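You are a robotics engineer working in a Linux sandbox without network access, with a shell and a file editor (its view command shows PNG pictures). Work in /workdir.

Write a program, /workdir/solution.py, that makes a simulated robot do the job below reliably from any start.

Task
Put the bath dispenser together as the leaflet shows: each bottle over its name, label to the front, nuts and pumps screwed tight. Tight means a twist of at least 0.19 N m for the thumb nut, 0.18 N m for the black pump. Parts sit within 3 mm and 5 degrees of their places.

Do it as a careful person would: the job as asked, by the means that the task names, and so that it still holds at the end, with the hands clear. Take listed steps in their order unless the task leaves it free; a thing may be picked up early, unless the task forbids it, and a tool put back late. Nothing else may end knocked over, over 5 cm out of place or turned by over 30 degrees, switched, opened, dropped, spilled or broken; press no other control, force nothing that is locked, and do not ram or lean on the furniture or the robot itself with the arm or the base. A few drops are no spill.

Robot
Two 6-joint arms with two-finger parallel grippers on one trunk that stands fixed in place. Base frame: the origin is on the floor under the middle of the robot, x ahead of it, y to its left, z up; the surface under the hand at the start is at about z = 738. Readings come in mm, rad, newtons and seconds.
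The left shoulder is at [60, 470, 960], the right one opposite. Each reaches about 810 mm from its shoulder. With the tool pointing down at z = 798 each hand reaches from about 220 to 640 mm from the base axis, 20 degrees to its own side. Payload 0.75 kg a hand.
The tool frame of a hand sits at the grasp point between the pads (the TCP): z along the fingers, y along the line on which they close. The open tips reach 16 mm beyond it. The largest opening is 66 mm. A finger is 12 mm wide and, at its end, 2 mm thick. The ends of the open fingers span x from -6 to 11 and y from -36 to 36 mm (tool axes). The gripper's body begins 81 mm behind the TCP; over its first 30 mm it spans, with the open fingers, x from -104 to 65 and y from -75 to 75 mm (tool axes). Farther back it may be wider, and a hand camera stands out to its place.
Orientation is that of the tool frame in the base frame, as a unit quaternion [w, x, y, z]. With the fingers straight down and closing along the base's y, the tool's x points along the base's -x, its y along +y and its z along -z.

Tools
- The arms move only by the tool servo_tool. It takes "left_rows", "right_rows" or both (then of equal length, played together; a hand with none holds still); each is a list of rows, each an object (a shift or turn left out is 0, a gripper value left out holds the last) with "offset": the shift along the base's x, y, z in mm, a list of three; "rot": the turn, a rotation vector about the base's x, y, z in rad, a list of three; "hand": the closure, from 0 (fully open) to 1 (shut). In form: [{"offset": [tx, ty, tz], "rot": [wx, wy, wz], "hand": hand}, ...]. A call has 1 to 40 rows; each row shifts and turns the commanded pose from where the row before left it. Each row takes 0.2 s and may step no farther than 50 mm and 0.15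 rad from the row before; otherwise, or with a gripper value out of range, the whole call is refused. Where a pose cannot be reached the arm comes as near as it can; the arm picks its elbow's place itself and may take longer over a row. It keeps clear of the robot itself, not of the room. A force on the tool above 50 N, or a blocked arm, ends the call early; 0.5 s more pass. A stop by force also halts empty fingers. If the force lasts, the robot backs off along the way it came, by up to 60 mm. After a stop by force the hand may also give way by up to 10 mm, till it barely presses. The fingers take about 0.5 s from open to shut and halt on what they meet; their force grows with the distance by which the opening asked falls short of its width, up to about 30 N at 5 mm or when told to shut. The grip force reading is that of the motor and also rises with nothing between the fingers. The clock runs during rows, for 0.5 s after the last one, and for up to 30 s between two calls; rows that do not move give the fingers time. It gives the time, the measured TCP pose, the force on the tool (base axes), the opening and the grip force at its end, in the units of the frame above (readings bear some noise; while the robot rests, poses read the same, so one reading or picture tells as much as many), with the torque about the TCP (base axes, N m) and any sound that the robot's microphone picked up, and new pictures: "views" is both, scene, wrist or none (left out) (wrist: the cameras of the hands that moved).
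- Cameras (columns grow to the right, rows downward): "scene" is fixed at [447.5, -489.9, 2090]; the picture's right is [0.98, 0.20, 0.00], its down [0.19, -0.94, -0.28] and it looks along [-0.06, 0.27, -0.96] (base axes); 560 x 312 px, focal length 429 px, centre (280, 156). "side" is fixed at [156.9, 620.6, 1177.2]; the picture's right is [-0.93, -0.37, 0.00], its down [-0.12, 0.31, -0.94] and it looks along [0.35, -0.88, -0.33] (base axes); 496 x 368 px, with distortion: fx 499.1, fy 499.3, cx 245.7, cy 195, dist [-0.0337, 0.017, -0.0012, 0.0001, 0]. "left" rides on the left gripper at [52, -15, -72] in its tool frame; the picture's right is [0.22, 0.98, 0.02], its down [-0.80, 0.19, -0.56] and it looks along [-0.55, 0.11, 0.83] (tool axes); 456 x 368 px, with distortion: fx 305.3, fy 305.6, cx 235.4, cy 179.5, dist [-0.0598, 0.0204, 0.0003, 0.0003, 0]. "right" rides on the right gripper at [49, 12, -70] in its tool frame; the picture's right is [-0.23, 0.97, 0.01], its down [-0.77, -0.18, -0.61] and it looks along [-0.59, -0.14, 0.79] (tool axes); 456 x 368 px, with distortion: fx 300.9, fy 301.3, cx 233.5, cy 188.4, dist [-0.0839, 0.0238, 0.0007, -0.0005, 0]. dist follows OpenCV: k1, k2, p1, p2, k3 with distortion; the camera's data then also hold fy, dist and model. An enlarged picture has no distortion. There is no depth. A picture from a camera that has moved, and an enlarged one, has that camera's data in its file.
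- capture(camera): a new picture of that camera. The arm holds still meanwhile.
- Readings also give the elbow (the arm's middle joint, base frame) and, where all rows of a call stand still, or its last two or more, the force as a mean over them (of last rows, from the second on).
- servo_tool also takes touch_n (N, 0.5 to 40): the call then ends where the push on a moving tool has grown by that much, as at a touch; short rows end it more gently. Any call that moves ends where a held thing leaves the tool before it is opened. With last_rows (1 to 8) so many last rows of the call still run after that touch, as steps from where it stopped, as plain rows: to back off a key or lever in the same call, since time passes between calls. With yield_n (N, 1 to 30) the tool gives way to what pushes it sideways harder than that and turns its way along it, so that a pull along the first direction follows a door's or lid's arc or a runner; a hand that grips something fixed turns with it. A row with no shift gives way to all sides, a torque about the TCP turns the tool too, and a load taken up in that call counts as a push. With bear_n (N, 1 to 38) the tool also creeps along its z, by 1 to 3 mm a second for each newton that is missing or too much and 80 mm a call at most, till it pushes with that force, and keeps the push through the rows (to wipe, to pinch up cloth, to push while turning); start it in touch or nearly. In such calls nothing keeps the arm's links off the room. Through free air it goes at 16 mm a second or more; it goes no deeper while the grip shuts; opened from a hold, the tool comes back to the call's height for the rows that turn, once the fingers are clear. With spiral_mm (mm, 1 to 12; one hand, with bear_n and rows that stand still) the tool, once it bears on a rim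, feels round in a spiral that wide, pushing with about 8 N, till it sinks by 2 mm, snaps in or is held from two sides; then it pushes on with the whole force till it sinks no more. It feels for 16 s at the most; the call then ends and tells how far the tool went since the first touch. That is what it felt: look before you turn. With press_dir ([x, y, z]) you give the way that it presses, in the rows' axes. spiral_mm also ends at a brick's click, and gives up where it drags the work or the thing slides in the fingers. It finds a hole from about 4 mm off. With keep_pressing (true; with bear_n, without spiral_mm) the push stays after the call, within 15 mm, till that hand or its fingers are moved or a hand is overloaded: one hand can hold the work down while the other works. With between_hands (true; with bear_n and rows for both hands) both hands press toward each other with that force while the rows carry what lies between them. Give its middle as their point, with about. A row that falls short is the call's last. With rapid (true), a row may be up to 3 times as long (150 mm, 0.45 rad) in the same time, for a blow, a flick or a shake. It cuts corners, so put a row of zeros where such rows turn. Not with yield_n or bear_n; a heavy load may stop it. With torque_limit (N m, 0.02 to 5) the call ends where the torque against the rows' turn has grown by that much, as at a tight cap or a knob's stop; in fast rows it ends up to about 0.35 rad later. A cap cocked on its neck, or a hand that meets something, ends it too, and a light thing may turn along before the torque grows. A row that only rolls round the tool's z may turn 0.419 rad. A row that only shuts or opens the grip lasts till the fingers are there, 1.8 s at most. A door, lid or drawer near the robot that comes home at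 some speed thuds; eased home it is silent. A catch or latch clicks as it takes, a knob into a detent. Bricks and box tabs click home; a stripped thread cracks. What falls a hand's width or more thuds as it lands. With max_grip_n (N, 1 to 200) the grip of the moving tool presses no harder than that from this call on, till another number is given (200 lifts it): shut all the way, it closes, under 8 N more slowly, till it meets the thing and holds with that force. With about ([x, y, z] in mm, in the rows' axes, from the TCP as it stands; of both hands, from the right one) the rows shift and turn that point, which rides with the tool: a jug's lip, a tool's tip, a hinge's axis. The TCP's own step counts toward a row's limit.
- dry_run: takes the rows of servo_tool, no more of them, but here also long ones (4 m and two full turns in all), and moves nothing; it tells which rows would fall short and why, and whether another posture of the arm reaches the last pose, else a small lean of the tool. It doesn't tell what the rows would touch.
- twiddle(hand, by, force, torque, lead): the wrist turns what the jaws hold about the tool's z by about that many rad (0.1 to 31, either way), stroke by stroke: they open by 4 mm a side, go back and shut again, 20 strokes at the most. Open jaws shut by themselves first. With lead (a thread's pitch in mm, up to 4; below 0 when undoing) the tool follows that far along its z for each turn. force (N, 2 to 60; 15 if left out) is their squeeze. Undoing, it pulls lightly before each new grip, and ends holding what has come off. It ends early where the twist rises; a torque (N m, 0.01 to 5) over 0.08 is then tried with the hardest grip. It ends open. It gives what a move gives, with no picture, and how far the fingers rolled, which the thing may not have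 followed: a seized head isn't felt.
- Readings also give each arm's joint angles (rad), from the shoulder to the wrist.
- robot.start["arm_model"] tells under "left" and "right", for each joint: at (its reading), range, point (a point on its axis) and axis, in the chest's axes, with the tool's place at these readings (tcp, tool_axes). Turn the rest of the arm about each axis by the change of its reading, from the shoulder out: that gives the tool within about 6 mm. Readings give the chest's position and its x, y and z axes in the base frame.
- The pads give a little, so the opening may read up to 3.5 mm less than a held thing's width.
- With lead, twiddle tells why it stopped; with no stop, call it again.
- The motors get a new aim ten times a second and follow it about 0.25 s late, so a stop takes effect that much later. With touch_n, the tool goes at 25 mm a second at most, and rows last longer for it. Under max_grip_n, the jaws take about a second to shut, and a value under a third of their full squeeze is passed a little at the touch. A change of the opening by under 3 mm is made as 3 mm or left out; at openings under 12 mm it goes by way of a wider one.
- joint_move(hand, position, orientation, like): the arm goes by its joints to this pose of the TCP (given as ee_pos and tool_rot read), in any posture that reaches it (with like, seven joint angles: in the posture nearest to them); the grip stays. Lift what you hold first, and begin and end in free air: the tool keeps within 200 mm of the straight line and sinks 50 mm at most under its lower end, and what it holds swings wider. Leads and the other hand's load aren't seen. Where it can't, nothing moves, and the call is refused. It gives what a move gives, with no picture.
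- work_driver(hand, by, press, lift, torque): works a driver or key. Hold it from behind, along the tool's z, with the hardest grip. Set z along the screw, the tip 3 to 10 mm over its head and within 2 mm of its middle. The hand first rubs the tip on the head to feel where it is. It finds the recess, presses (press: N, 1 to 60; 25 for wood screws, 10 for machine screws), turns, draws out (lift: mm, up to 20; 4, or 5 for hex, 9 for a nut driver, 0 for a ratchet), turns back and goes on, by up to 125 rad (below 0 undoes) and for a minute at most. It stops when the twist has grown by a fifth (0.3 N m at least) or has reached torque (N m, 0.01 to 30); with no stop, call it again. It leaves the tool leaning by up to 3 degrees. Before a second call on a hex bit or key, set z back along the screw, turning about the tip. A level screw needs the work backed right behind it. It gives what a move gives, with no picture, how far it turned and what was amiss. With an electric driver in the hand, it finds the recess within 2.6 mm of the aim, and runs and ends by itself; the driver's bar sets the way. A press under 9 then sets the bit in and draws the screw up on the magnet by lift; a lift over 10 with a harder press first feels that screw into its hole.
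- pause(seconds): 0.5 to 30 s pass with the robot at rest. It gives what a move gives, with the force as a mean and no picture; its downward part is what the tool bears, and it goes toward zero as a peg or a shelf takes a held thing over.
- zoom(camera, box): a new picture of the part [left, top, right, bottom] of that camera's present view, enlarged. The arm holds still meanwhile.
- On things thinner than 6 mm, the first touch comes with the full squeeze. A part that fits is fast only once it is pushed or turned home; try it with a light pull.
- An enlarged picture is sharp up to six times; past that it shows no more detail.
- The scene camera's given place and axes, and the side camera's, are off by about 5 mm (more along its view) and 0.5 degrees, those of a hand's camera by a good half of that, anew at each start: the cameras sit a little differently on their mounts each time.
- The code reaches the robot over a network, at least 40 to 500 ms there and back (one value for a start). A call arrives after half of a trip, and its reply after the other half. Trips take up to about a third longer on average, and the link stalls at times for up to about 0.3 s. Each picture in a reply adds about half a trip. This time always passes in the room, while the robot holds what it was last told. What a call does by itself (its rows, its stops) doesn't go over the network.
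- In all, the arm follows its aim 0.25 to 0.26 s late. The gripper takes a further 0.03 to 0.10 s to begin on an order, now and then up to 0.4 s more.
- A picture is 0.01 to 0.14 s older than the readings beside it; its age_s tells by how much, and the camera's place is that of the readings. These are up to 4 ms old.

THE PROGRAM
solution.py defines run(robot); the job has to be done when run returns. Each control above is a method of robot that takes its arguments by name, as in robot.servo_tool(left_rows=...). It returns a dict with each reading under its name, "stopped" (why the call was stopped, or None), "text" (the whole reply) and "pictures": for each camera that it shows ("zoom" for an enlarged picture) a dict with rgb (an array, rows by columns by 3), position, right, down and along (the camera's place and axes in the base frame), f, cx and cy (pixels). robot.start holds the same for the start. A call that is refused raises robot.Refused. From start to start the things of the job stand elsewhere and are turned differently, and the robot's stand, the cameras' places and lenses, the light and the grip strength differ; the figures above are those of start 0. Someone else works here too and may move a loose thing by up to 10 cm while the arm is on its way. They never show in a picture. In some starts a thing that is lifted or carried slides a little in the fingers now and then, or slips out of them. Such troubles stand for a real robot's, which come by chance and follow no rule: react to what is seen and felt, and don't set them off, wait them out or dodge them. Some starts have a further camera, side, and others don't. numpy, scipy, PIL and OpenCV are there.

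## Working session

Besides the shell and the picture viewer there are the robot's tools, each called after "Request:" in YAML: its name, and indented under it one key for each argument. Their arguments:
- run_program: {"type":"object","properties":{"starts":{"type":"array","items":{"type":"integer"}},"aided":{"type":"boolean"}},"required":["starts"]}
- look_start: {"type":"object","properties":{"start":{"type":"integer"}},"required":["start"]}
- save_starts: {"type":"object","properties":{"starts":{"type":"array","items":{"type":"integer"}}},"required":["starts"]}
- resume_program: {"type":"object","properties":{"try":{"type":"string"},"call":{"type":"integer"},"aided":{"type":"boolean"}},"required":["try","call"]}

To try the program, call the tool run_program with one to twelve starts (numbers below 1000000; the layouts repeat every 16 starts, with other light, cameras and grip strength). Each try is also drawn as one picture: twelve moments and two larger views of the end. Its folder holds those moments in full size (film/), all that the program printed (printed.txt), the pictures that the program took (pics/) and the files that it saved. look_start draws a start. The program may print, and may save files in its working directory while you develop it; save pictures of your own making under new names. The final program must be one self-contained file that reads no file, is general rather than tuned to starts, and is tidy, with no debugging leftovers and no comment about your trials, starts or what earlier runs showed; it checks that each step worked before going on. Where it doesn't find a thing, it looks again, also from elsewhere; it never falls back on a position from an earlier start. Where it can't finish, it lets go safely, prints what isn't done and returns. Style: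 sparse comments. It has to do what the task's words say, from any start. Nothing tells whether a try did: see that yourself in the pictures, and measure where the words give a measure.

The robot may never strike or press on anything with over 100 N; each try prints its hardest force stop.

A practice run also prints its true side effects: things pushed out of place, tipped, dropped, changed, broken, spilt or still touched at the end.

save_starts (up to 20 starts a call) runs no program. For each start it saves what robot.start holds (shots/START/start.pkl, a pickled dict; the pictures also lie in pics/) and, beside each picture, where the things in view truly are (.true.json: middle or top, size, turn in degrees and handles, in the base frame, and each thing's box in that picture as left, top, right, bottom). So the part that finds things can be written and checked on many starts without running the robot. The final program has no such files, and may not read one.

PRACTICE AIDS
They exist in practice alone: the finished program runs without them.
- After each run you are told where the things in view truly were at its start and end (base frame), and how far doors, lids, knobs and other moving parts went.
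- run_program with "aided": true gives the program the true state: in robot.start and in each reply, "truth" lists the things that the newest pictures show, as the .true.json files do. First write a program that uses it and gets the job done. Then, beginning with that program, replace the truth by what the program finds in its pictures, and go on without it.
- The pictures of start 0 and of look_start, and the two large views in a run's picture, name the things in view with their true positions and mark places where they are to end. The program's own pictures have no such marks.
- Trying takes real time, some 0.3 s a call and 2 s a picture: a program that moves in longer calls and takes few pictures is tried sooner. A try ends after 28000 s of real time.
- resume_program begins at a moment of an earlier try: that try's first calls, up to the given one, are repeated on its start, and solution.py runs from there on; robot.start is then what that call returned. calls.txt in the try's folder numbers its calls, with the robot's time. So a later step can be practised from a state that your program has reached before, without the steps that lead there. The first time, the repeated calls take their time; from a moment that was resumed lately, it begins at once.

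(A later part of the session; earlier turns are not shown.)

```bash
cd /workdir && cat src/j_job.py
```

```text
# ---------------------------------------------------------------- the job

ORDER = ['bottle'] * 3 + ['plate'] + ['nut'] * 2 + ['pump'] * 3


class Job(Handler):
    def __init__(self, robot):
        super().__init__(robot)
        self.stand, self.reference, self.done = None, None, []

    def survey(self):
        """Finds everything; returns the bottles in the order of their name tags."""
        views = self.calibrate()
        self.reference = overview = self.overview()
        self.things = find_all(overview, views, self.table)
        self.stand, bottles = self.things[0], self.every('bottle')
        if self.stand.T[0, 1] < 0:
            self.stand.T = self.stand.T @ pose(R=rot(Z * PI))
        for bottle in bottles:
            bottle.hue = bottle_hue(bottle, overview)
            bottle.signs += label_signs(bottle, [overview] + views, self.besides(bottle))
        return [bottles[i] for i in assign([self.tag(x, views) for x in (-PITCH, 0, PITCH)], [t.hue for t in bottles])]

    def front_view(self, thing, T, middle, half):
        corners = middle + np.array([[u, 0, v] for u in (-1, 0, 1) for v in (-1, 0, 1)]) * half
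        return self.view_of(thing, thing.at(T).point(corners), -T[:3, 1])

    def tag(self, x, views):
        for _ in range(2):
            found = tag_hues(self.stand, x, filter(None, views), self.besides(self.stand))
            if found:
                return np.median(found, axis=0)
            views = [self.front_view(self.stand, self.stand.T, (x, -46, 25), (24, 0, 12))]
        return np.full(3, np.nan)

    def face(self, bottle, surely):
        """Turns the bottle's frame so that the label is its front; looks at its sides while in doubt."""
        unseen = [0, 1, 2, 3]
        while unseen and (surely or np.diff(np.sort(bottle.signs))[-1] < 0.25):
            quarter = max(unseen, key=lambda i: bottle.signs[i])
            unseen.remove(quarter)
            view = self.front_view(bottle, bottle.T @ pose(R=rot(Z * quarter * PI / 2)), (0, -25, 66), (14, 0, 28))
            if view:
                signs = label_signs(bottle, [view], self.besides(bottle))
                bottle.signs = np.clip(bottle.signs, -1, 1) + signs
                surely = surely and signs[quarter] < 0
            trace('face', quarter, bool(view), bottle.signs)  #D
        quarter = int(bottle.signs.argmax())
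        bottle.T, bottle.signs = bottle.T @ pose(R=rot(Z * quarter * PI / 2)), np.roll(bottle.signs, -quarter)

    def searches(self, part, overview):
        """Views in which to seek a part, the parts of them that count, and the heights at which it may be."""
        last_seen = part.place
        yield overview, changed(self.reference, overview, [part.surface(), part.at(part.noted).surface()]), (0, 40, 80, 120)
        yield overview, overview, (0, 120)
        patch = np.array([[x, y, self.table + 5] for x in range(-120, 121, 40) for y in range(-120, 121, 40)])
        for spot in sorted(itertools.product((330, 560), range(-440, 441, 220), (0,)), key=lambda p: norm(p - last_seen))[:6]:
            for side in -1, 1:
                view = self.view_of(part, patch + spot, np.array([-0.1, 0.4 * side, 1]))
                if view:
                    yield view, view, (0, 40)

    def seek(self, part, overview, others):
        """Finds a part that has moved or fallen, and makes sure of its pose from close by."""
        tracker = Tracker(part, others, self.table)
        for view, searched, heights in self.searches(part, overview):
            for lead in itertools.islice(tracker.leads(view, searched, heights), 2 if view is overview else 1):
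                believed, part.T = part.T, lead[0].T
                points = np.concatenate([thing.core()[::9] for thing in lead[:4]])
                views = [view, *filter(None, [self.view_of(part, points, np.array([-0.5, side, 1])) for side in (-0.6, 0.6)])]
                rating, T = tracker.settled(lead, views)
                trace('REFOUND', part.kind, rating, len(views), part.at(T).middle(), np.degrees(tilt_of(T)), tracker.gap(part.at(T))); note(part, T, lead, views, others)  #D
                part.T = T if rating > 0.4 else believed
                if part.T is T:
                    part.signs = np.zeros(4)
                    return
        raise Failed(f'the {part.kind} cannot be found')

    def refresh(self, suspect=None):
        """Checks from above that the loose things are where they were, and finds those that are not."""
        def strayed(thing):
            now, before = thing.at(thing.T), thing.at(thing.T)
            (share, count), (former, _) = [fit(t, [view], self.besides(thing), STANDING)
                                           for t, view in ((now, overview), (before, self.reference))]
            trace('check', thing.kind, share, former, rel(thing.T, now.T))  #D
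            return count > 25 and (share < max(0.75 * former, 0.22) or norm(now.surface() - thing.surface()).max() > 4)

        overview = self.overview()
        for host in self.every('stand') + self.every('block'):
            variants = [host.at(pose(Z * host.place[2], rot(Z * by) @ host.T[:3, :3])) for by in np.arange(-0.6, 0.6, 0.025)]
            found = Finder(overview, self.table).search(variants, 4) if strayed(host) else []
            self.locate(host, [overview], guesses=[t.T for _, t in found], least=0.25)
        lost = [t for t in self.besides(*self.done) if t is suspect or t.kind in LIFT and strayed(t)]
        for part in list(lost):
            self.seek(part, overview, self.besides(*lost))
            lost.remove(part)
        self.reference = overview
        for thing in self.things:
            thing.noted = thing.T

    def seat(self, spot):
        return pose(self.stand.point(spot), self.stand.T[:3, :3])

    def sits(self, part, spot):
        off = inv(self.seat(spot)) @ part.T
        turn = wrap(yaw_of(off), dict(bottle=2 * PI, plate=PI).get(part.kind, 1e-3))
        height = off[2, 3] if part.kind not in LEAD else max(off[2, 3], min(off[2, 3] + 7, 0))
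        return np.hypot(norm(off[:2, 3]), height) < 3 and max(tilt_of(off), abs(turn)) < np.radians(4.5)

    def carry(self, part, way):
        """One leg; after trouble, what is still held goes back to where it came from."""
        arm, grasp = way.arm, way.grasp
        self.take(arm, grasp, part)
        if not grasp.lift:
            return self.drag(arm, grasp, way.end)
        origin = part.T
        try:
            self.lift(arm, grasp)
            self.put(arm, grasp, way.end)
        except Failed as trouble:
            trace('TROUBLE in carry', trouble)  #D
            if arm.held:
                self.put(arm, grasp, origin)
            raise

    def release(self):
        """Sets down what is still held and takes the hands off."""
        for arm in self.arms.values():
            with contextlib.suppress(Failed, self.robot.Refused):
                if arm.held:
                    arm.lower(self.table)
            with contextlib.suppress(Failed, self.robot.Refused):
                if arm.held or arm.T[2, 3] < self.table + 200:
                    self.let_go(arm)

    def bring(self, part, plan):
        """Carries a part till the plan has no further leg; after trouble it looks at everything anew."""
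        stale, suspect = True, None
        for _ in range(12):
            try:
                if stale:
                    self.refresh(suspect)
                way = plan()
                if way is None:
                    return
                trace('LEG', part.kind, way.arm.name, 'lean', np.degrees(way.grasp.lean), 'w', way.grasp.width, apply(way.grasp.T, (PAD_X, 0, 13)), part.place, way.end[:3, 3], 'tilt', np.degrees([tilt_of(part.T), tilt_of(way.end)]).round(), 'margin', self.margin)  #D
                self.carry(part, way)
                stale = False
            except (Failed, self.robot.Refused) as trouble:
                print('Trying again:', trouble)
                trace('TROUBLE', trouble); spy(part.place, 100)  #D
                self.release()
                stale, suspect = True, part
        raise Failed(f'the {part.kind} could not be fitted')

    def make_way(self, nut, part, spot):
        def plan():
            return self.next_leg(nut, None) if self.hemmed_in(nut, part, self.seat(spot)) else None

        if plan():
            self.bring(nut, plan)

    def install(self, part, spot):
        def plan():
            if part.kind == 'bottle':
                self.face(part, self.sits(part, spot))
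            if not self.sits(part, spot):
                return self.next_leg(part, self.seat(spot))
            if part.kind in LEAD:
                self.screw(part)

        for nut in self.every('nut') if part.kind not in LEAD else []:
            self.make_way(nut, part, spot)
        self.bring(part, plan)
        self.done.append(part)

    def assemble(self):
        for bottle, x in zip(self.survey(), (-PITCH, 0, PITCH)):
            self.install(bottle, (x, 0, FLOOR))
        self.install(self.every('plate')[0], (0, 0, POST_TOP))
        for nut, x in zip(sorted(self.every('nut'), key=lambda t: t.place[0]), (-STUD_X, STUD_X)):
            self.install(nut, (x, 0, NUT_SET))
        for pump, x in zip(sorted(self.every('pump'), key=lambda t: t.place[0]), (-PITCH, 0, PITCH)):
            self.install(pump, (x, 0, FLOOR + PUMP_SET))


def run(robot):
    job = Job(robot)
    try:
        job.assemble()
        print('The dispenser is assembled.')
    except (Failed, robot.Refused) as trouble:
        print(f'Not done: {trouble}. Still to be fitted:', ', '.join(ORDER[len(job.done):]))
        job.release()
    for arm in job.arms.values():
        with contextlib.suppress(Failed, robot.Refused):
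            job.park(arm)
```

```bash
cd /workdir && cat src/g_plan.py
```

```text
# ---------------------------------------------------------------- planning

LIFT = dict(bottle=38, plate=36, nut=20, pump=110)
DETOUR = dict(bottle=0.5, plate=1.2, nut=0.5, pump=0.8)
BACK_OFF, MARGINS, TABLE_EDGE = 45, (8, 5, 2.5), 210
LEANS = np.radians(np.arange(-50, 51, 5))
AROUND = np.radians(np.arange(0, 360, 15))


def upright(thing):
    return tilt_of(thing.T) < 0.12


class Grasp:
    """A tool pose in a part's frame, with the lowest corner of the fingertips at the given spot."""

    def __init__(self, part, spot, yaw, lean, width, side=0.0, cost=0.0, in_hole=False, drags=False):
        R = tool_axes(yaw, lean, side)
        middle = part.scale * np.array(spot) + Z * (3 * np.cos(lean) + 5.5 * abs(np.sin(lean)))
        self.T = pose(middle - R @ (PAD_X, 0, TIP - 3), R)
        self.width, self.lean, self.in_hole, self.exact = width * part.scale, lean, in_hole, not (in_hole or side)
        self.opening = min(OPEN, self.width + 16)
        self.lift = 0 if drags else LIFT[part.kind] * part.scale
        self.cost = cost + 2 * lean ** 2 + 0.5 * max(-lean, 0) + 4 * abs(side)

    def spares(self, part):
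        """Whether the fingers pass a pump's spout."""
        if part.kind != 'pump':
            return True
        T = part.T @ self.T
        shut, spread = [apply(T, fingers(width, np.linspace(0, 0.8, 12)).reshape(-1, 3))
                        for width in (self.width - 2, self.opening - 2)]
        swept = np.concatenate([shut] + [spread + (backed_off(T, by) - T)[:3, 3] for by in (12, 24, 36)])
        return Thing('spout', part.T, part.scale).distance(swept).min() > 1.5


def round_grasp(part, yaw, lean):
    low, width = (5, 25) if part.kind == 'nut' else (6, 32)
    return Grasp(part, (0, 0, low - 4 * abs(lean)), yaw, lean, width)


def lying_grasp(part, yaw, lean):
    z, width = dict(bottle=(62, 50), nut=(10, 25), pump=(9, 32))[part.kind]
    grasp = Grasp(part, (0, 0, 0), yaw, lean, width)
    grasp.T[:3, 3] = Z * z * part.scale - grasp.T[:3, :3] @ (PAD_X, 0, TIP - 2.5 - 5 * np.sin(lean) ** 4)
    grasp.cost = 4 * wrap(lean, PI / 4) ** 2 + 0.6 * np.cos(lean) ** 2
    return grasp


def plate_grasps(plate, lean, raised):
    """By its sides near the middle, or at one end with a finger in the hole."""
    sides, low, steep = (0, -0.13, 0.13) if raised else (0,), -5 if raised else 0.5, max(abs(lean) - 0.45, 0)
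    spots = [(x, 0) for x in (0, -16, 16, -26, 26, 36, -44, 44)] + [(-36, by * side) for side in sides for by in (1, 2)]
    return ([[Grasp(plate, (x * np.cos(yaw), 0, low), yaw, lean, 44, side, abs(x) / 120 + 1.8 * (side != 0)) for yaw in (0, PI)]
             for x, side in dict.fromkeys(spots)]
            + [[Grasp(plate, (x, 5 * np.sin(lean) * np.sin(yaw), max(low, 8 * steep - 5)), yaw, lean, 56, side,
                      2 + 12 * steep ** 2, in_hole=True)]
               for x, yaw, side in itertools.product((-111, 111), (-PI / 2, PI / 2), sides) if steep < 0.3])


def grasps(part, raised=False):
    """Families of grasps that the part's symmetry makes alike."""
    if part.kind == 'plate':
        return [family for lean in LEANS for family in plate_grasps(part, lean, raised)]
    yaws = np.radians(np.arange(0, 360, 5))
    if tilt_of(part.T) > 0.6:
        leans = np.radians(np.outer((1, -1), (0, 20, 35, 45, 55, 65, 78, 90, 102, 115, 125, 135, 145, 160, 179))).flat
        if part.kind == 'bottle':
            return [[lying_grasp(part, yaw, lean)] for lean in leans for yaw in AROUND[::6]]
        return [[lying_grasp(part, yaw, lean) for yaw in yaws] for lean in leans]
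    if part.kind == 'bottle':
        return ([[Grasp(part, (0, 0, 82), yaw, lean, 50)] for yaw in AROUND[::6] for lean in np.r_[LEANS, 0.96, 1.05, 1.13]]
                + [[Grasp(part, (0, 0, 112), yaw, lean, 23, cost=3)] for yaw in AROUND for lean in np.r_[LEANS, 0.96, 1.05]])
    return [[round_grasp(part, yaw, lean) for yaw in yaws] for lean in LEANS]


def backed_off(T, by=BACK_OFF):
    way = Z - T[:3, 2]
    return shifted(T, way * by / way[2])


Way = collections.namedtuple('Way', 'cost arm grasp end family')


class Planner:
    """Keeps the arms clear of the things on the table."""

    def __init__(self):
        self.things, self.table, self.arms, self.margin = [], Calibration.ROUGH_TABLE, {}, MARGINS[0]

    def every(self, kind):
        return [t for t in self.things if t.kind == kind]

    def besides(self, *things):
        return [t for t in self.things if t not in things]

    def room(self, body, things):
        """Least distance of some balls from the table and from the things."""
        least = (body[:, 2] - body[:, 3]).min() - self.table
        for thing in things:
            near = norm(body[:, :3] - thing.place) < (260 if thing.kind != 'nut' else 90)
            if near.any():
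                least = min(least, (thing.distance(body[near, :3]) - body[near, 3]).min())
        return least

    def room_with_load(self, arm, q):
        body = arm.body(q, arm.width)
        if arm.held:
            load = arm.held.at(arm.kin.tool(q) @ arm.grip).surface()
            body = np.r_[body, np.c_[load, np.zeros(len(load))]]
        return self.room(body, self.besides(arm.held))

    def clearance(self, arm, T, opening, things):
        q = arm.solve(T, 0.06)
        if q is None:
            return -1.0
        body = arm.body(q, opening)
        body[:, 2] = np.maximum(body[:, 2], self.table + 5)
        body[:, 3] += (self.margin - 2) * (body[:, 3] > 0)
        return self.room(body, things) - 2

    def ease(self, arm, grasp, part, at):
        """How well the arm can take the part from this pose, or leave it there; 0 if it cannot."""
        T, others = at @ grasp.T, self.besides(part)
        if T[2, 2] > -0.4 or abs(T[2, 1]) > 0.6:
            return 0.0
        lifted, backed = shifted(T, Z * grasp.lift), backed_off(T)
        if any(arm.solve(p, 0.06) is None for p in (lifted, T, backed)) or not grasp.spares(part.at(at)):
            return 0.0
        if part.kind != 'plate' and apply(T, fingers(grasp.opening))[..., 2].min() < self.table - 2:
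            return 0.0
        least = 8.0
        for tool, opening, rise in [(between(T, backed, s), grasp.opening, 0) for s in (0, 0.4, 1)] + [
                (T, grasp.width + 6, 0), (lifted, grasp.width + 6, grasp.lift)]:
            itself = [] if grasp.in_hole else [part.at(shifted(at, Z * rise))]
            least = min(least, self.clearance(arm, tool, opening, others))
            if least <= 0 or self.clearance(arm, tool, opening, itself) <= 0:
                return 0.0
        q = arm.solve(T)
        return 50 + least - abs(q[5]) - 4 * abs(q[3]) - 60 * abs(T[2, 1])

    def best_way(self, arm, family, part, at):
        ease, grasp = max(((self.ease(arm, grasp, part, at), grasp) for grasp in family), key=lambda pair: pair[0])
        return grasp if ease > 0 else None

    def ways(self, part, start, end, families):
        """Arms and grasps that carry the part, the cheapest first, each with the pose in which it then ends."""
        def cost(family, arm):
            return family[0].cost + 3 * min(arm.strain(start @ grasp.T, part.at(start)) for grasp in family[:2])

        for family, arm in sorted(itertools.product(families, self.arms.values()), key=lambda pair: cost(*pair)):
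            last = self.best_way(arm, family, part, end)
            first = last and (last if start is end else self.best_way(arm, family, part, start))
            if first:
                yield Way(cost(family, arm), arm, first, end @ last.T @ inv(first.T), family)

    def usable(self, part, T, families, count):
        return [way.family for way in itertools.islice(self.ways(part, T, T, families), count)]

    def elbow_room(self, part):
        """The widest of the margins with which the part can be taken, or 0."""
        for self.margin in MARGINS:
            if self.usable(part, part.T, grasps(part), 1):
                return self.margin
        return 0

    def hemmed_in(self, part, other, T):
        """Whether the part would be harder to take with the other one at T."""
        now, before = self.elbow_room(part), other.T
        other.T = T
        later, other.T = self.elbow_room(part), before
        return later < now

    def free_spots(self, part, R):
        """Poses on the table for the part turned as R, well apart and in reach of both arms."""
        spots = np.array([[x, y, 0] for x in range(275, 441, 15) for y in range(-210, 211, 15)])
        model = part.resting(R, self.table)
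        points = model.surface()
        points = (spots[:, None] + points[::len(points) // 30]).reshape(-1, 3)
        room = np.min([t.distance(points) for t in self.besides(part)] + [points[:, 0] - TABLE_EDGE], 0)
        room = room.reshape(len(spots), -1).min(1)
        far = np.max([norm((spots - arm.kin.shoulder)[:, :2]) for arm in self.arms.values()], 0)
        chosen = []
        for i in np.argsort(np.maximum(far, 560) - 2 * np.minimum(room, 70)):
            if room[i] > 28 and all(norm(spots[i] - other) > 60 for other in chosen):
                chosen.append(spots[i])
        return [shifted(model.T, spot) for spot in chosen[:5]]

    def spread_out(self, part, R, step):
        spots = [self.free_spots(part, rot(Z * yaw) @ R) for yaw in AROUND[::step]]
        return [T for row in itertools.zip_longest(*spots) for T in row if T is not None]

    def stopovers(self, part):
        """Poses in which a part can be left standing to be taken anew, the best first."""
        if part.kind != 'pump':
            return self.spread_out(part, np.eye(3), dict(bottle=2, plate=1, nut=24)[part.kind])
        necks = [pose(t.point(Z * PUMP_SET)) for t in self.every('bottle')]
        return [T for T in necks if all(t is part or norm(T[:3, 3] - t.place) > 30 for t in self.every('pump'))]

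    def next_leg(self, part, goal):
        """The next leg of a part's way to its goal; with no goal, or if it has fallen, to where it can stand."""
        families = grasps(part, part.place[2] > self.table + 9)
        for self.margin in MARGINS:
            plans = self.plans(part, families, goal) if goal is not None and upright(part) else self.rightings(part, families)
            if not plans and part.kind == 'plate':
                plans = self.drags(part, families)
            if plans:
                return min(plans, key=lambda plan: plan[0])[1]
        raise Failed(f'the {part.kind} is out of reach')

    def way(self, part, start, end, families):
        return next(self.ways(part, start, end, families), None)

    def plans(self, part, families, goal):
        """Costs and first legs of ways to the goal, straight or by a stopover."""
        straight, detour = self.way(part, part.T, goal, [f for f in families if f[0].exact]), DETOUR[part.kind]
        plans = [(straight.cost, straight)] if straight else []
        if straight and straight.cost < detour:
            return plans
        firsts = self.usable(part, part.T, families, 20)
        lasts = self.usable(part, goal, [f for f in grasps(part) if f[0].exact], 30)
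        for rank, spot in enumerate(self.stopovers(part)):
            first = self.way(part, part.T, spot, firsts)
            last = first and self.way(part, first.end, goal, lasts)
            if last:
                turn = norm(rotvec(last.end @ inv(first.end))) + norm(rotvec(part.T @ inv(first.end)))
                plans.append((detour + 0.4 * first.cost + last.cost + 0.02 * turn + 0.002 * rank, first))
            if len(plans) > 24:
                break
        return plans

    def rightings(self, part, families):
        """Costs and first legs of ways that stand the part up, if need be after laying it down another way."""
        def legs(start, spots, count):
            usable = self.usable(part, start, families, 40) if count > 2 else families
            ways = filter(None, (self.way(part, start, spot, usable) for spot in spots))
            return [(way.cost + 0.004 * rank + 0.3 * abs(way.arm.kin.joints(way.end @ way.grasp.T)[3]), way)
                    for rank, way in enumerate(itertools.islice(ways, count))]

        spots = self.stopovers(part)
        plans = legs(part.T, spots, 24)
        if plans or part.kind == 'plate' or upright(part):
            return plans
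        up = heading(part.T[2])
        on_side = rot(-Y * PI / 2) @ rot(Z * (wrap(up, PI / 2) * (part.kind == 'bottle') - up))
        for cost, first in legs(part.T, self.spread_out(part, on_side, 1), 24):
            plans += [(cost + more + 0.3 * abs(last.arm.kin.joints(first.end @ last.grasp.T)[3]), first)
                      for more, last in legs(first.end, spots, 2)]
        return plans or legs(part.T, self.spread_out(part, part.T[:3, :3], 6), 8)

    def drags(self, plate, families):
        """Costs and legs of short pulls by one end that bring the plate within reach."""
        rest, raised, plans = self.every('rest')[0], plate.place[2] > self.table + 9, []
        ends = [[Grasp(plate, (-x * np.cos(yaw), 0, -2 if raised else 0.5), yaw, lean, 44, side, drags=True)]
                for x, yaw, lean, side in itertools.product((100, 124), (0, PI), LEANS, (0, -0.15, 0.15) if raised else (0,))]
        ends = self.usable(plate, plate.T, ends, 20)
        for shift, swivel in itertools.product(range(-96, 97, 12), (0, -0.1, 0.1, -0.2, 0.2)):
            moved = plate.at(turned(plate.T, Z * swivel, plate.place) @ pose(X * shift))
            if (not raised or abs(rest.local(moved.place)[0]) < 42) and all(
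                    t.distance(moved.surface()).min() > 6 for t in self.besides(plate, rest)):
                first = self.way(plate, plate.T, moved.T, ends)
                last = first and self.way(plate, moved.T, moved.T, families)
                if last:
                    plans.append((0.4 * first.cost + last.cost + 0.01 * abs(shift) + 2 * abs(swivel), first))
        return plans

    def sweeps(self, part):
        """Arms, leans and falling runs of tool yaws along which a seated part can be turned."""
        others, centre, found, self.margin = self.besides(part), pose(part.place), [], MARGINS[0]
        for lean, arm in itertools.product(np.radians([0, 8, 15, 20, 25, 30, 35, 40]), self.arms.values()):
            def fits(yaw):
                grasp = round_grasp(part, yaw, lean)
                T = centre @ grasp.T
                return (norm(arm.wrist(T)) < REACH - 7 and arm.solve(backed_off(T)) is not None
                        and self.clearance(arm, T, grasp.opening - 4, others) > 0)

            yaws = heading(part.place - arm.kin.shoulder) + np.radians(np.arange(165, -166, -5))
            runs = [list(run) for good, run in itertools.groupby(yaws, fits) if good]
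            found += [(arm, lean, np.array(run)) for run in runs if len(run) > 7]
        return found

    def next_stroke(self, part, sweeps, last_arm):
        """The longest and most upright of the sweeps, begun where the fingers pass the spout."""
        best = 0, None
        for arm, lean, yaws in sweeps:
            for first, yaw in enumerate(yaws[:-3]):
                worth = (min(len(yaws) - first, 44) + 0.01 * len(yaws)) * (1 - lean) * (1 + 0.6 * (arm is last_arm))
                if worth > best[0] and round_grasp(part, yaw - yaw_of(part.T), lean).spares(part):
                    best = worth, (arm, lean, yaws[first:])
        if best[1] is None:
            raise Failed(f'the {part.kind} cannot be turned')
        return best[1]

    def crossing(self, arm, a, b):
        """Joint angles from a to b that swing round the shoulder and keep a load upright where they can."""
        plain = np.linspace(a, b, int(np.abs((b - a) * (2, 2, 1.5, 1, 1, 0.6)).max() / 0.07) + 2)
        if arm.held is None:
            return list(plain)
        A, B = arm.kin.tool(a), arm.kin.tool(b)
        u, v = A[:3, 3] - arm.kin.shoulder, B[:3, 3] - arm.kin.shoulder
        rough, reach = (b - a) @ (1, 0, 0, 0, 0, -1), max(norm(arm.wrist(A)), norm(arm.wrist(B)), 570)
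        turn, path = rough + wrap(twist_of(B @ inv(A)) - rough), []
        for s in np.linspace(0, 1, len(plain)):
            T = between(A, turned(B, -Z * turn, B[:3, 3]), s)
            out = level(heading(u) + s * (heading(v) - heading(u))) * ((1 - s) * norm(u[:2]) + s * norm(v[:2]))
            T[:2, 3] = (arm.kin.shoulder + out)[:2]
            path.append(arm.solve(arm.pulled_in(turned(T, Z * turn * s, T[:3, 3]), reach), -0.05))
        if any(q is None for q in path) or np.abs(np.diff(path, axis=0)).max() > 0.4:
            return list(plain)
        return path

    def haul(self, arm):
        """The shortest free shift over the table that brings a heavy load to where the shoulder can lift it."""
        best = arm.strain(arm.T), 0 * Z
        for aside in 0, -0.4, 0.4, -0.8, 0.8:
            for length in range(10, 240, 10):
                shift = -length * level(arm.q[0] + aside)
                T = shifted(arm.T, shift + 10 * Z)
                if arm.solve(T, 0.06) is None or self.room_with_load(arm, arm.solve(T)) < 7:
                    break
                best = min(best, (arm.strain(T) + 0.001 * length, shift), key=lambda pair: pair[0])
        return best[1]

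    def route(self, arm, goal):
        """Joint angles up, across and down to a pose, no higher than need be."""
        def room(q):
            return self.room_with_load(arm, q)

        start, best = arm.kin.tool(arm.q), (0, None)
        slack = min(room(arm.q), room(arm.kin.joints(goal)), 4) - 3
        heights = np.r_[np.arange(min(start[2, 3], goal[2, 3]), self.table + 380, 25), self.table + 380]
        for within_reach, height in itertools.product((arm.pulled_in, arm.leaned_in), heights):
            a, b = [within_reach(shifted(T, Z * rise), max(norm(arm.wrist(T)) - 0.3 * rise, 570))
                    for T in (start, goal) for rise in [max(height - T[2, 3], 0)]]
            up, down = arm.line(start, a), arm.line(b, goal)
            across = arm.eased(self.crossing(arm, up[-1], arm.kin.joints(b)))
            if all(within_limits(q, -0.05) and room(q) > slack for q in up + down):
                least = min(map(room, across))
                if least > best[0]:
                    best = least, up + across + down
                if least > 22:
                    break
        if best[1] is None:
            raise Failed('no free way for the arm')
        return best[1]
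```

```bash
cd /workdir && cat src/f_arm.py src/h_cell.py
```

```text
# ---------------------------------------------------------------- one arm

OPEN, TIP, PAD_X, REACH = 66.0, 16.0, 2.5, 595.0
SHOULDER_JOINT, SHOULDER_STRENGTH = np.eye(6)[1], 12.45  # N m
FINGER = np.array([[[x, y, z] for x in np.linspace(*xs, 5) for y in ys]
                   for z, xs, ys in ((TIP, (-3, 8), (0, 2)), (-50, (-28, 28), (6, 31)))])


def balls(xs, ys, zs, radius):
    return [[x, y, z, radius] for x in xs for y in ys for z in zs]


HAND_BALLS = np.array(
    balls((-12, 15), np.linspace(-64, 64, 9), (-87,), 14) + balls((0,), (0,), range(-115, -221, -21), 33)
    + balls((-92,), (-12, 12), (-118,), 16) + balls((-70, -45), (-12, 12), (-128,), 16)
    + balls((42, 56), (-14, 0, 14), (-80,), 14))


def fingers(width, shares=(0, 1)):
    one = np.concatenate([FINGER[0] + s * (FINGER[1] - FINGER[0]) for s in shares]) + Y * width / 2
    return np.array([one, one * (1, -1, 1)])


def between(a, b, share):
    return pose(a[:3, 3] + share * (b - a)[:3, 3], rot(share * rotvec(b @ inv(a))) @ a[:3, :3])


class Arm:
    """Moves by true poses, making up for the sag and the friction of the joints."""

    def __init__(self, cell, name):
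        self.cell, self.robot, self.name, self.side = cell, cell.robot, name, 1 if name == 'right' else -1
        start = self.robot.start
        self.kin = Kinematics(np.array([60, -470.0 * self.side, 960]))
        self.held = self.grip = None
        self.play = np.zeros(6)
        self.read(start)
        self.optics = start['pictures'][name]
        self.lens = inv(self.kin.as_read(self.q)) @ View(self.optics).given

    def read(self, reply):
        angles = np.array(reply[self.name + '_joint angles'])
        self.q = angles[[0, 1, 3, 4, 5, 6]] * [self.side, 1, 1, self.side, 1, self.side]
        self.rounding = reply[self.name + '_ee_pos'] - self.kin.as_read(self.q)[:3, 3]
        self.width = reply[self.name + '_grip_width']
        self.force = np.array(reply[self.name + '_contact_force'])
        self.torque = np.array(reply[self.name + '_ft_torque'])
        if self.held:
            self.held.T = self.T @ self.grip

    @property
    def T(self):
        return shifted(self.kin.tool(self.q), self.rounding)

    def wrist(self, T):
        return T[:3, 3] - HAND * T[:3, 2] - self.kin.base[:3, 3]

    def solve(self, T, margin=0.0):
        """Joint angles for a pose, or None."""
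        if norm(self.wrist(T)) > REACH - 50 * margin:
            return None
        q = self.kin.joints(T)
        return q if within_limits(q, margin) else None

    def pulled_in(self, T, reach=REACH):
        wrist = self.wrist(T)
        excess = norm(wrist[:2]) - np.sqrt(max(reach ** 2 - wrist[2] ** 2, 0))
        return shifted(T, -level(heading(wrist)) * max(excess, 0))

    def leaned_in(self, T, reach):
        for _ in range(12):
            wrist = self.wrist(T)
            if norm(wrist) > reach:
                T = turned(T, 0.025 * np.cross(level(heading(wrist)), Z), T[:3, 3])
        return self.pulled_in(T, reach)

    def strain(self, T, load=None):
        """By how much the shoulder may be too weak to rise from this pose with its load."""
        load = load or self.held and self.held.at(T @ self.grip)
        if not (load and load.weight):
            return 0.0
        q = self.kin.joints(T)
        far_end = 1.13 * T[:3, 2] + load.weight * (load.place - self.kin.shoulder) / 1000
        moment = 6.86 * np.sin(q[1] + 0.169) + 4.19 * np.sin(q[1] + q[2]) + far_end @ level(q[0])
        return max(moment - SHOULDER_STRENGTH, 0.0)

    def spared(self, T):
        """The pose, tipped a little about the load if a strained shoulder would have to rise for it."""
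        for _ in range(12 if self.strain(self.T) else 0):
            if self.kin.joints(T)[1] < self.q[1]:
                T = turned(T, 0.004 * np.cross(Z, level(self.q[0])), (T @ self.grip)[:3, 3])
        return T

    def eased(self, path):
        """The path, pulled in so that a strained shoulder only sinks along it."""
        eased = [path[-1]]
        for q in path[-2::-1]:
            while q[1] > eased[-1][1] and self.strain(self.kin.tool(q)):
                q = self.kin.joints(shifted(self.kin.tool(q), -3 * level(q[0])))
            eased.append(q)
        return eased[::-1]

    def body(self, q, width):
        """Balls (x, y, z, radius) that cover the fingers, the hand and the forearm."""
        T, elbow, wrist = chain(q + self.kin.bent(q))
        pads = fingers(width, (0, 0.06, 0.13, 0.22, 0.33, 0.47, 0.62, 0.8, 1)).reshape(-1, 3)
        centres = np.r_[apply(T, np.r_[pads, HAND_BALLS[:, :3]]), np.linspace(wrist, elbow, 10)]
        return np.c_[apply(self.kin.base, centres), np.r_[np.zeros(len(pads)), HAND_BALLS[:, 3], np.full(10, 30)]]

    def bulk(self, q):
        """Balls that cover the whole arm."""
        body = self.body(q, self.width)
        return np.r_[body, np.linspace(body[-1] + (0, 0, 0, 25), np.r_[self.kin.shoulder, 55], 8)]

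    def aim(self, q):
        return q - [0, 0.015 * np.sin(q[1] + BEND) + 0.006, 0.008, 0, 0, 0] + self.play

    def send(self, rows, **options):
        width = self.width
        for first in range(0, len(rows), 40):
            reply = self.robot.servo_tool(**{self.name + '_rows': rows[first:first + 40]}, **options)
            for arm in self.cell.arms.values():
                arm.read(reply)
            if reply['stopped']:
                self.play = self.play + self.q - self.aim(self.q)
                break
        if self.held and self.width < 3:
            lost, self.held = self.held, None
            raise Failed(f'the {lost.kind} slipped out of the fingers')
        if self.held and self.width < width - 8:
            raise Failed(f'the {self.held.kind} slid through the fingers')
        return reply

    def rows(self, aims, stride=1):
        poses, rows = [self.kin.as_read(q) for q in aims], []
        for a, b in zip(poses, poses[1:]):
            shift, turn = (b - a)[:3, 3], rotvec(b @ inv(a))
            parts = int(max(norm(shift) / 49, norm(turn) / 0.148) / stride) + 1
            rows += [{'offset': (shift / parts).tolist(), 'rot': (turn / parts).tolist()} for _ in range(parts)]
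        return rows

    def follow(self, path, pace=1.0, **options):
        """Goes through a list of joint angles, gently at both ends; returns the last reply."""
        path = np.array([self.q] + list(path))
        poses = [self.kin.as_read(q) for q in path]
        folding = np.abs(np.diff(path[:, 2])) / np.clip(0.1 * path[1:, 2] - 0.02, 0.03, 0.2)
        run = np.cumsum([0] + [max(norm((b - a)[:3, 3]) / 32, norm(rotvec(b @ inv(a))) / 0.105, fold, 1e-6)
                               for a, b, fold in zip(poses, poses[1:], folding)])
        count = int(np.ceil(run[-1] / pace + np.clip(run[-1] / pace, 1, 2)))
        speeds = np.minimum(3, np.minimum(np.arange(count), np.arange(count)[::-1]) + 1)
        marks = np.cumsum(speeds) / speeds.sum() * run[-1]
        aims, last = [self.aim(self.q)], self.q
        burden = 1 + 0.046 * self.held.weight if self.held else 1
        friction = np.array([0.001, 2.9e-5 * self.lever() * burden, 0.005, 0.002, 0.002, 0.002])
        for q in np.array([np.interp(marks, run, column) for column in path.T]).T:
            self.play, last = np.clip(self.play + 16 * (q - last), -friction, friction), q
            aims.append(self.aim(q))
        if pace > 1:
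            options['rapid'] = True
        return self.send(self.rows(aims, 3 if pace > 1 else 1), **options)

    def go(self, path, pace):
        """Goes through free air. Friction in the joints can pass for a push, so it goes on slower after a stop."""
        for _ in range(4):
            if not self.follow(path, pace)['stopped']:
                return
            path, pace = path[np.argmin(norm(path - self.q)):], 0.45 * min(pace, 1)
        raise Failed('the arm was stopped on its way')

    def line(self, a, b):
        count = int(max(norm((b - a)[:3, 3]) / 10, norm(rotvec(b @ inv(a))) / 0.08)) + 1
        return [self.kin.joints(self.pulled_in(between(a, b, (i + 1) / count))) for i in range(count)]

    def slide(self, T, pace=0.4):
        self.go(self.line(self.kin.tool(self.q), shifted(T, -self.rounding)), pace)

    def lever(self):
        return norm((self.T[:3, 3] - self.kin.shoulder)[:2])

    def raised(self, T, by):
        """The pose from which the shoulder alone lowers the tool to T."""
        return self.kin.tool(self.kin.joints(T) - SHOULDER_JOINT * by / self.lever())

    def settle(self, T, tolerance=1.0, points=((PAD_X, 0, TIP),), slack=1.5):
        """Corrects the pose till the given points of the tool are where T puts them."""
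        wanted, owed = T, 0.0
        for tried in range(10):
            T = self.spared(wanted)
            error = apply(T, points) - apply(self.T, points)
            aside, rise = max(norm(error[:, :2]).max(), 40 * norm(rotvec(T @ inv(self.T)))), error[:, 2].mean()
            trace('settle %.1f %.1f' % (aside, rise))  #D
            if aside < tolerance * (1 + 0.08 * tried) and abs(rise) < slack:
                return
            owed = max(owed - rise, 0) if tried else 0
            if owed > 14:
                self.play[1] += owed / self.lever()
                raise Failed('something is under the hand')
            self.slide(shifted(T, -Z * rise * (abs(rise) < 0.6 * slack)))

    def lower(self, z, press=9.0):
        """Sinks by the shoulder alone till the tool is at height z or bears on something."""
        owed = 0.0
        while owed < press and self.T[2, 3] > z:
            before = self.T[2, 3]
            step = np.clip(before - z + 1.5, 4, 8)
            self.follow([self.q + SHOULDER_JOINT * step / self.lever()], 0.2)
            owed = max(owed + step - before + self.T[2, 3], 0)
            trace('lower %.1f owed %.1f' % (self.T[2, 3] - z, owed), self.force)  #D
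        self.play[1] += owed / self.lever()
        return self.T[2, 3] <= z

    def shut(self):
        self.send([{'hand': 1.0}])

    def open(self, width=OPEN):
        return self.send([{'hand': float(np.clip(1 - width / OPEN, 0, 1))}])

    def picture(self, points=None, margin=12):
        """An undistorted picture, enlarged to the given points, with the fingers masked."""
        size = np.array(self.optics['rgb'].shape[1::-1], float)
        box = np.r_[0, 0, size]
        if points is not None:
            plain = View(self.optics)
            plain.T = self.T @ self.kin.mount @ self.lens
            box = plain.box_around(points, margin)
        view = View(self.robot.zoom(camera=self.name, box=box.tolist())['pictures']['zoom'], self)
        view.T = self.kin.camera(self.q, view.given)
        for finger in fingers(self.width - 2, (-0.015, 1)):
            view.cover(apply(self.T, finger))
        return view
# ---------------------------------------------------------------- looking and handling

# bearing and radius of the wrist, height, lean, side lean and turn of the tool
SURVEY = [(0.0, 330, 1000, 0, 0, 0.9), (0.1, 520, 960, 0, 0, 2.0), (0.6, 560, 955, -0.3, 0, 2.6),
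          (1.0, 420, 990, 0, 0.35, 1.3), (1.05, 540, 955, 0.4, 0, 0.7), (0.7, 330, 955, 0.5, 0, 0),
          (0.75, 520, 1010, 0, -0.35, 0), (1.1, 520, 955, 0.3, 0, -0.5), (0.9, 560, 955, 0, 0, -1.4),
          (0.5, 540, 965, -0.3, 0, -2.6), (0.35, 440, 955, 0, 0.35, -1.7), (0.2, 330, 960, 0.35, -0.3, -0.7)]


class Cell(Planner):
    def __init__(self, robot):
        super().__init__()
        self.robot, self.scene = robot, View(robot.start['pictures']['scene'])
        self.arms = {name: Arm(self, name) for name in ('left', 'right')}

    def area(self):
        grid = np.meshgrid(np.arange(215, 800, 15), np.arange(-600, 540, 15), self.table + np.array([0, 160]))
        return np.stack(grid, -1).reshape(-1, 3)

    def park(self, arm):
        """Swings the arm out to where it hides the least of the table."""
        def shown(q):
            view = View(self.robot.start['pictures']['scene'])
            view.cover_balls(arm.bulk(q))
            return view.shows(self.area()).mean() - 0.05 * abs(q[0]) + 0.05 * q[1]

        rest = max((np.array([-out * arm.side, lift, 1.5 - lift, 0, 1.5, 0])
                    for out in (1.2, 1.55, 1.85) for lift in (-0.1, -0.5)), key=shown)
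        if np.abs(arm.q - rest).max() > 0.15:
            arm.go(self.route(arm, arm.kin.tool(rest)), 1.5)

    def travel(self, arm, T):
        for other in self.arms.values():
            if other is not arm:
                self.park(other)
        arm.go(self.route(arm, T), 0.7 if arm.held else 1.0)

    def scene_part(self, box):
        view = View(self.robot.zoom(camera='scene', box=box.tolist())['pictures']['zoom'])
        view.T = self.scene.T
        for arm in self.arms.values():
            view.cover_balls(arm.bulk(arm.q))
        return view

    def from_above(self, points):
        return self.scene_part(self.scene.box_around(points, 25))

    def overview(self):
        for arm in self.arms.values():
            self.park(arm)
        size = np.array(self.scene.valid.shape[::-1])
        tile = size / min(6, self.scene.depth(np.array([500, -50, self.table])) / self.scene.f)
        uv = self.scene.pixels(self.area())[self.scene.shows(self.area())]
        corners = np.clip(uv.min(0) + np.unique((uv - uv.min(0)) // (tile - 3), axis=0) * (tile - 3), 0, size - tile)
        return stitched([self.scene_part(np.r_[corner, np.minimum(corner + tile, size)]) for corner in corners])

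    def view_of(self, thing, points, facing):
        """A hand picture of some points of a thing, as nearly from the given side as can be, or None."""
        others, middle, best = self.besides(thing), points.mean(0), (0.15, None, None)
        nearest = np.clip(np.ptp(points, axis=0).max(), 180, 270)
        for arm, distance, aside, above in itertools.product(
                self.arms.values(), nearest + np.array([0, 70, 150]), np.linspace(-1.2, 1.2, 9), (0.6, 0.8, 1.0, 1.2)):
            way = level(heading(facing) + aside) * np.cos(above) + Z * np.sin(above)
            worth = way @ unit(facing) * (nearest / distance) ** 0.5
            R = tool_axes(heading(-way), PI / 2 - above - 0.6)
            R = rot(aligning(R @ arm.lens[:3, 2], -unit(way - 0.12 * Z))) @ R
            eye = middle + distance * way
            T = pose(eye - R @ arm.lens[:3, 3], R)
            if worth > best[0] and arm.solve(T, 0.06) is not None and self.room(arm.body(arm.solve(T), OPEN), self.things) > 30:
                worth *= (1 - np.any([t.hides(points, eye, 1) for t in others], 0).mean()) ** 4
                best = max(best, (worth, arm, T), key=lambda option: option[0])
        _, arm, T = best
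        if arm is None:
            return None
        self.travel(arm, T)
        arm.open()
        return arm.picture(points, 25)

    def calibrate(self):
        """Looks at the table from many postures; returns the hands' pictures."""
        calibration, views = Calibration(self.overview(), self.arms), []
        for arm in self.arms.values():
            matched = 0
            for bearing, radius, z, lean, side, turn in SURVEY:
                R = tool_axes((bearing - turn) * arm.side, lean, side * arm.side)
                spot = arm.kin.shoulder + level(bearing * arm.side) * radius + R[:, 2] * HAND
                arm.go(self.crossing(arm, arm.q, arm.kin.joints(pose(np.r_[spot[:2], z], R))), 1.4)
                arm.send([{}])
                views.append(arm.picture())
                matched += calibration.add(views[-1])
            self.park(arm)
            if matched < 6:
                raise Failed(f'the {arm.name} arm could not be calibrated')
        calibration.solve()
        self.scene.T, self.table = calibration.scene, calibration.table
        for view in views:
            view.T = self.arms[view.name].kin.camera(view.q, view.given)
        return views
```

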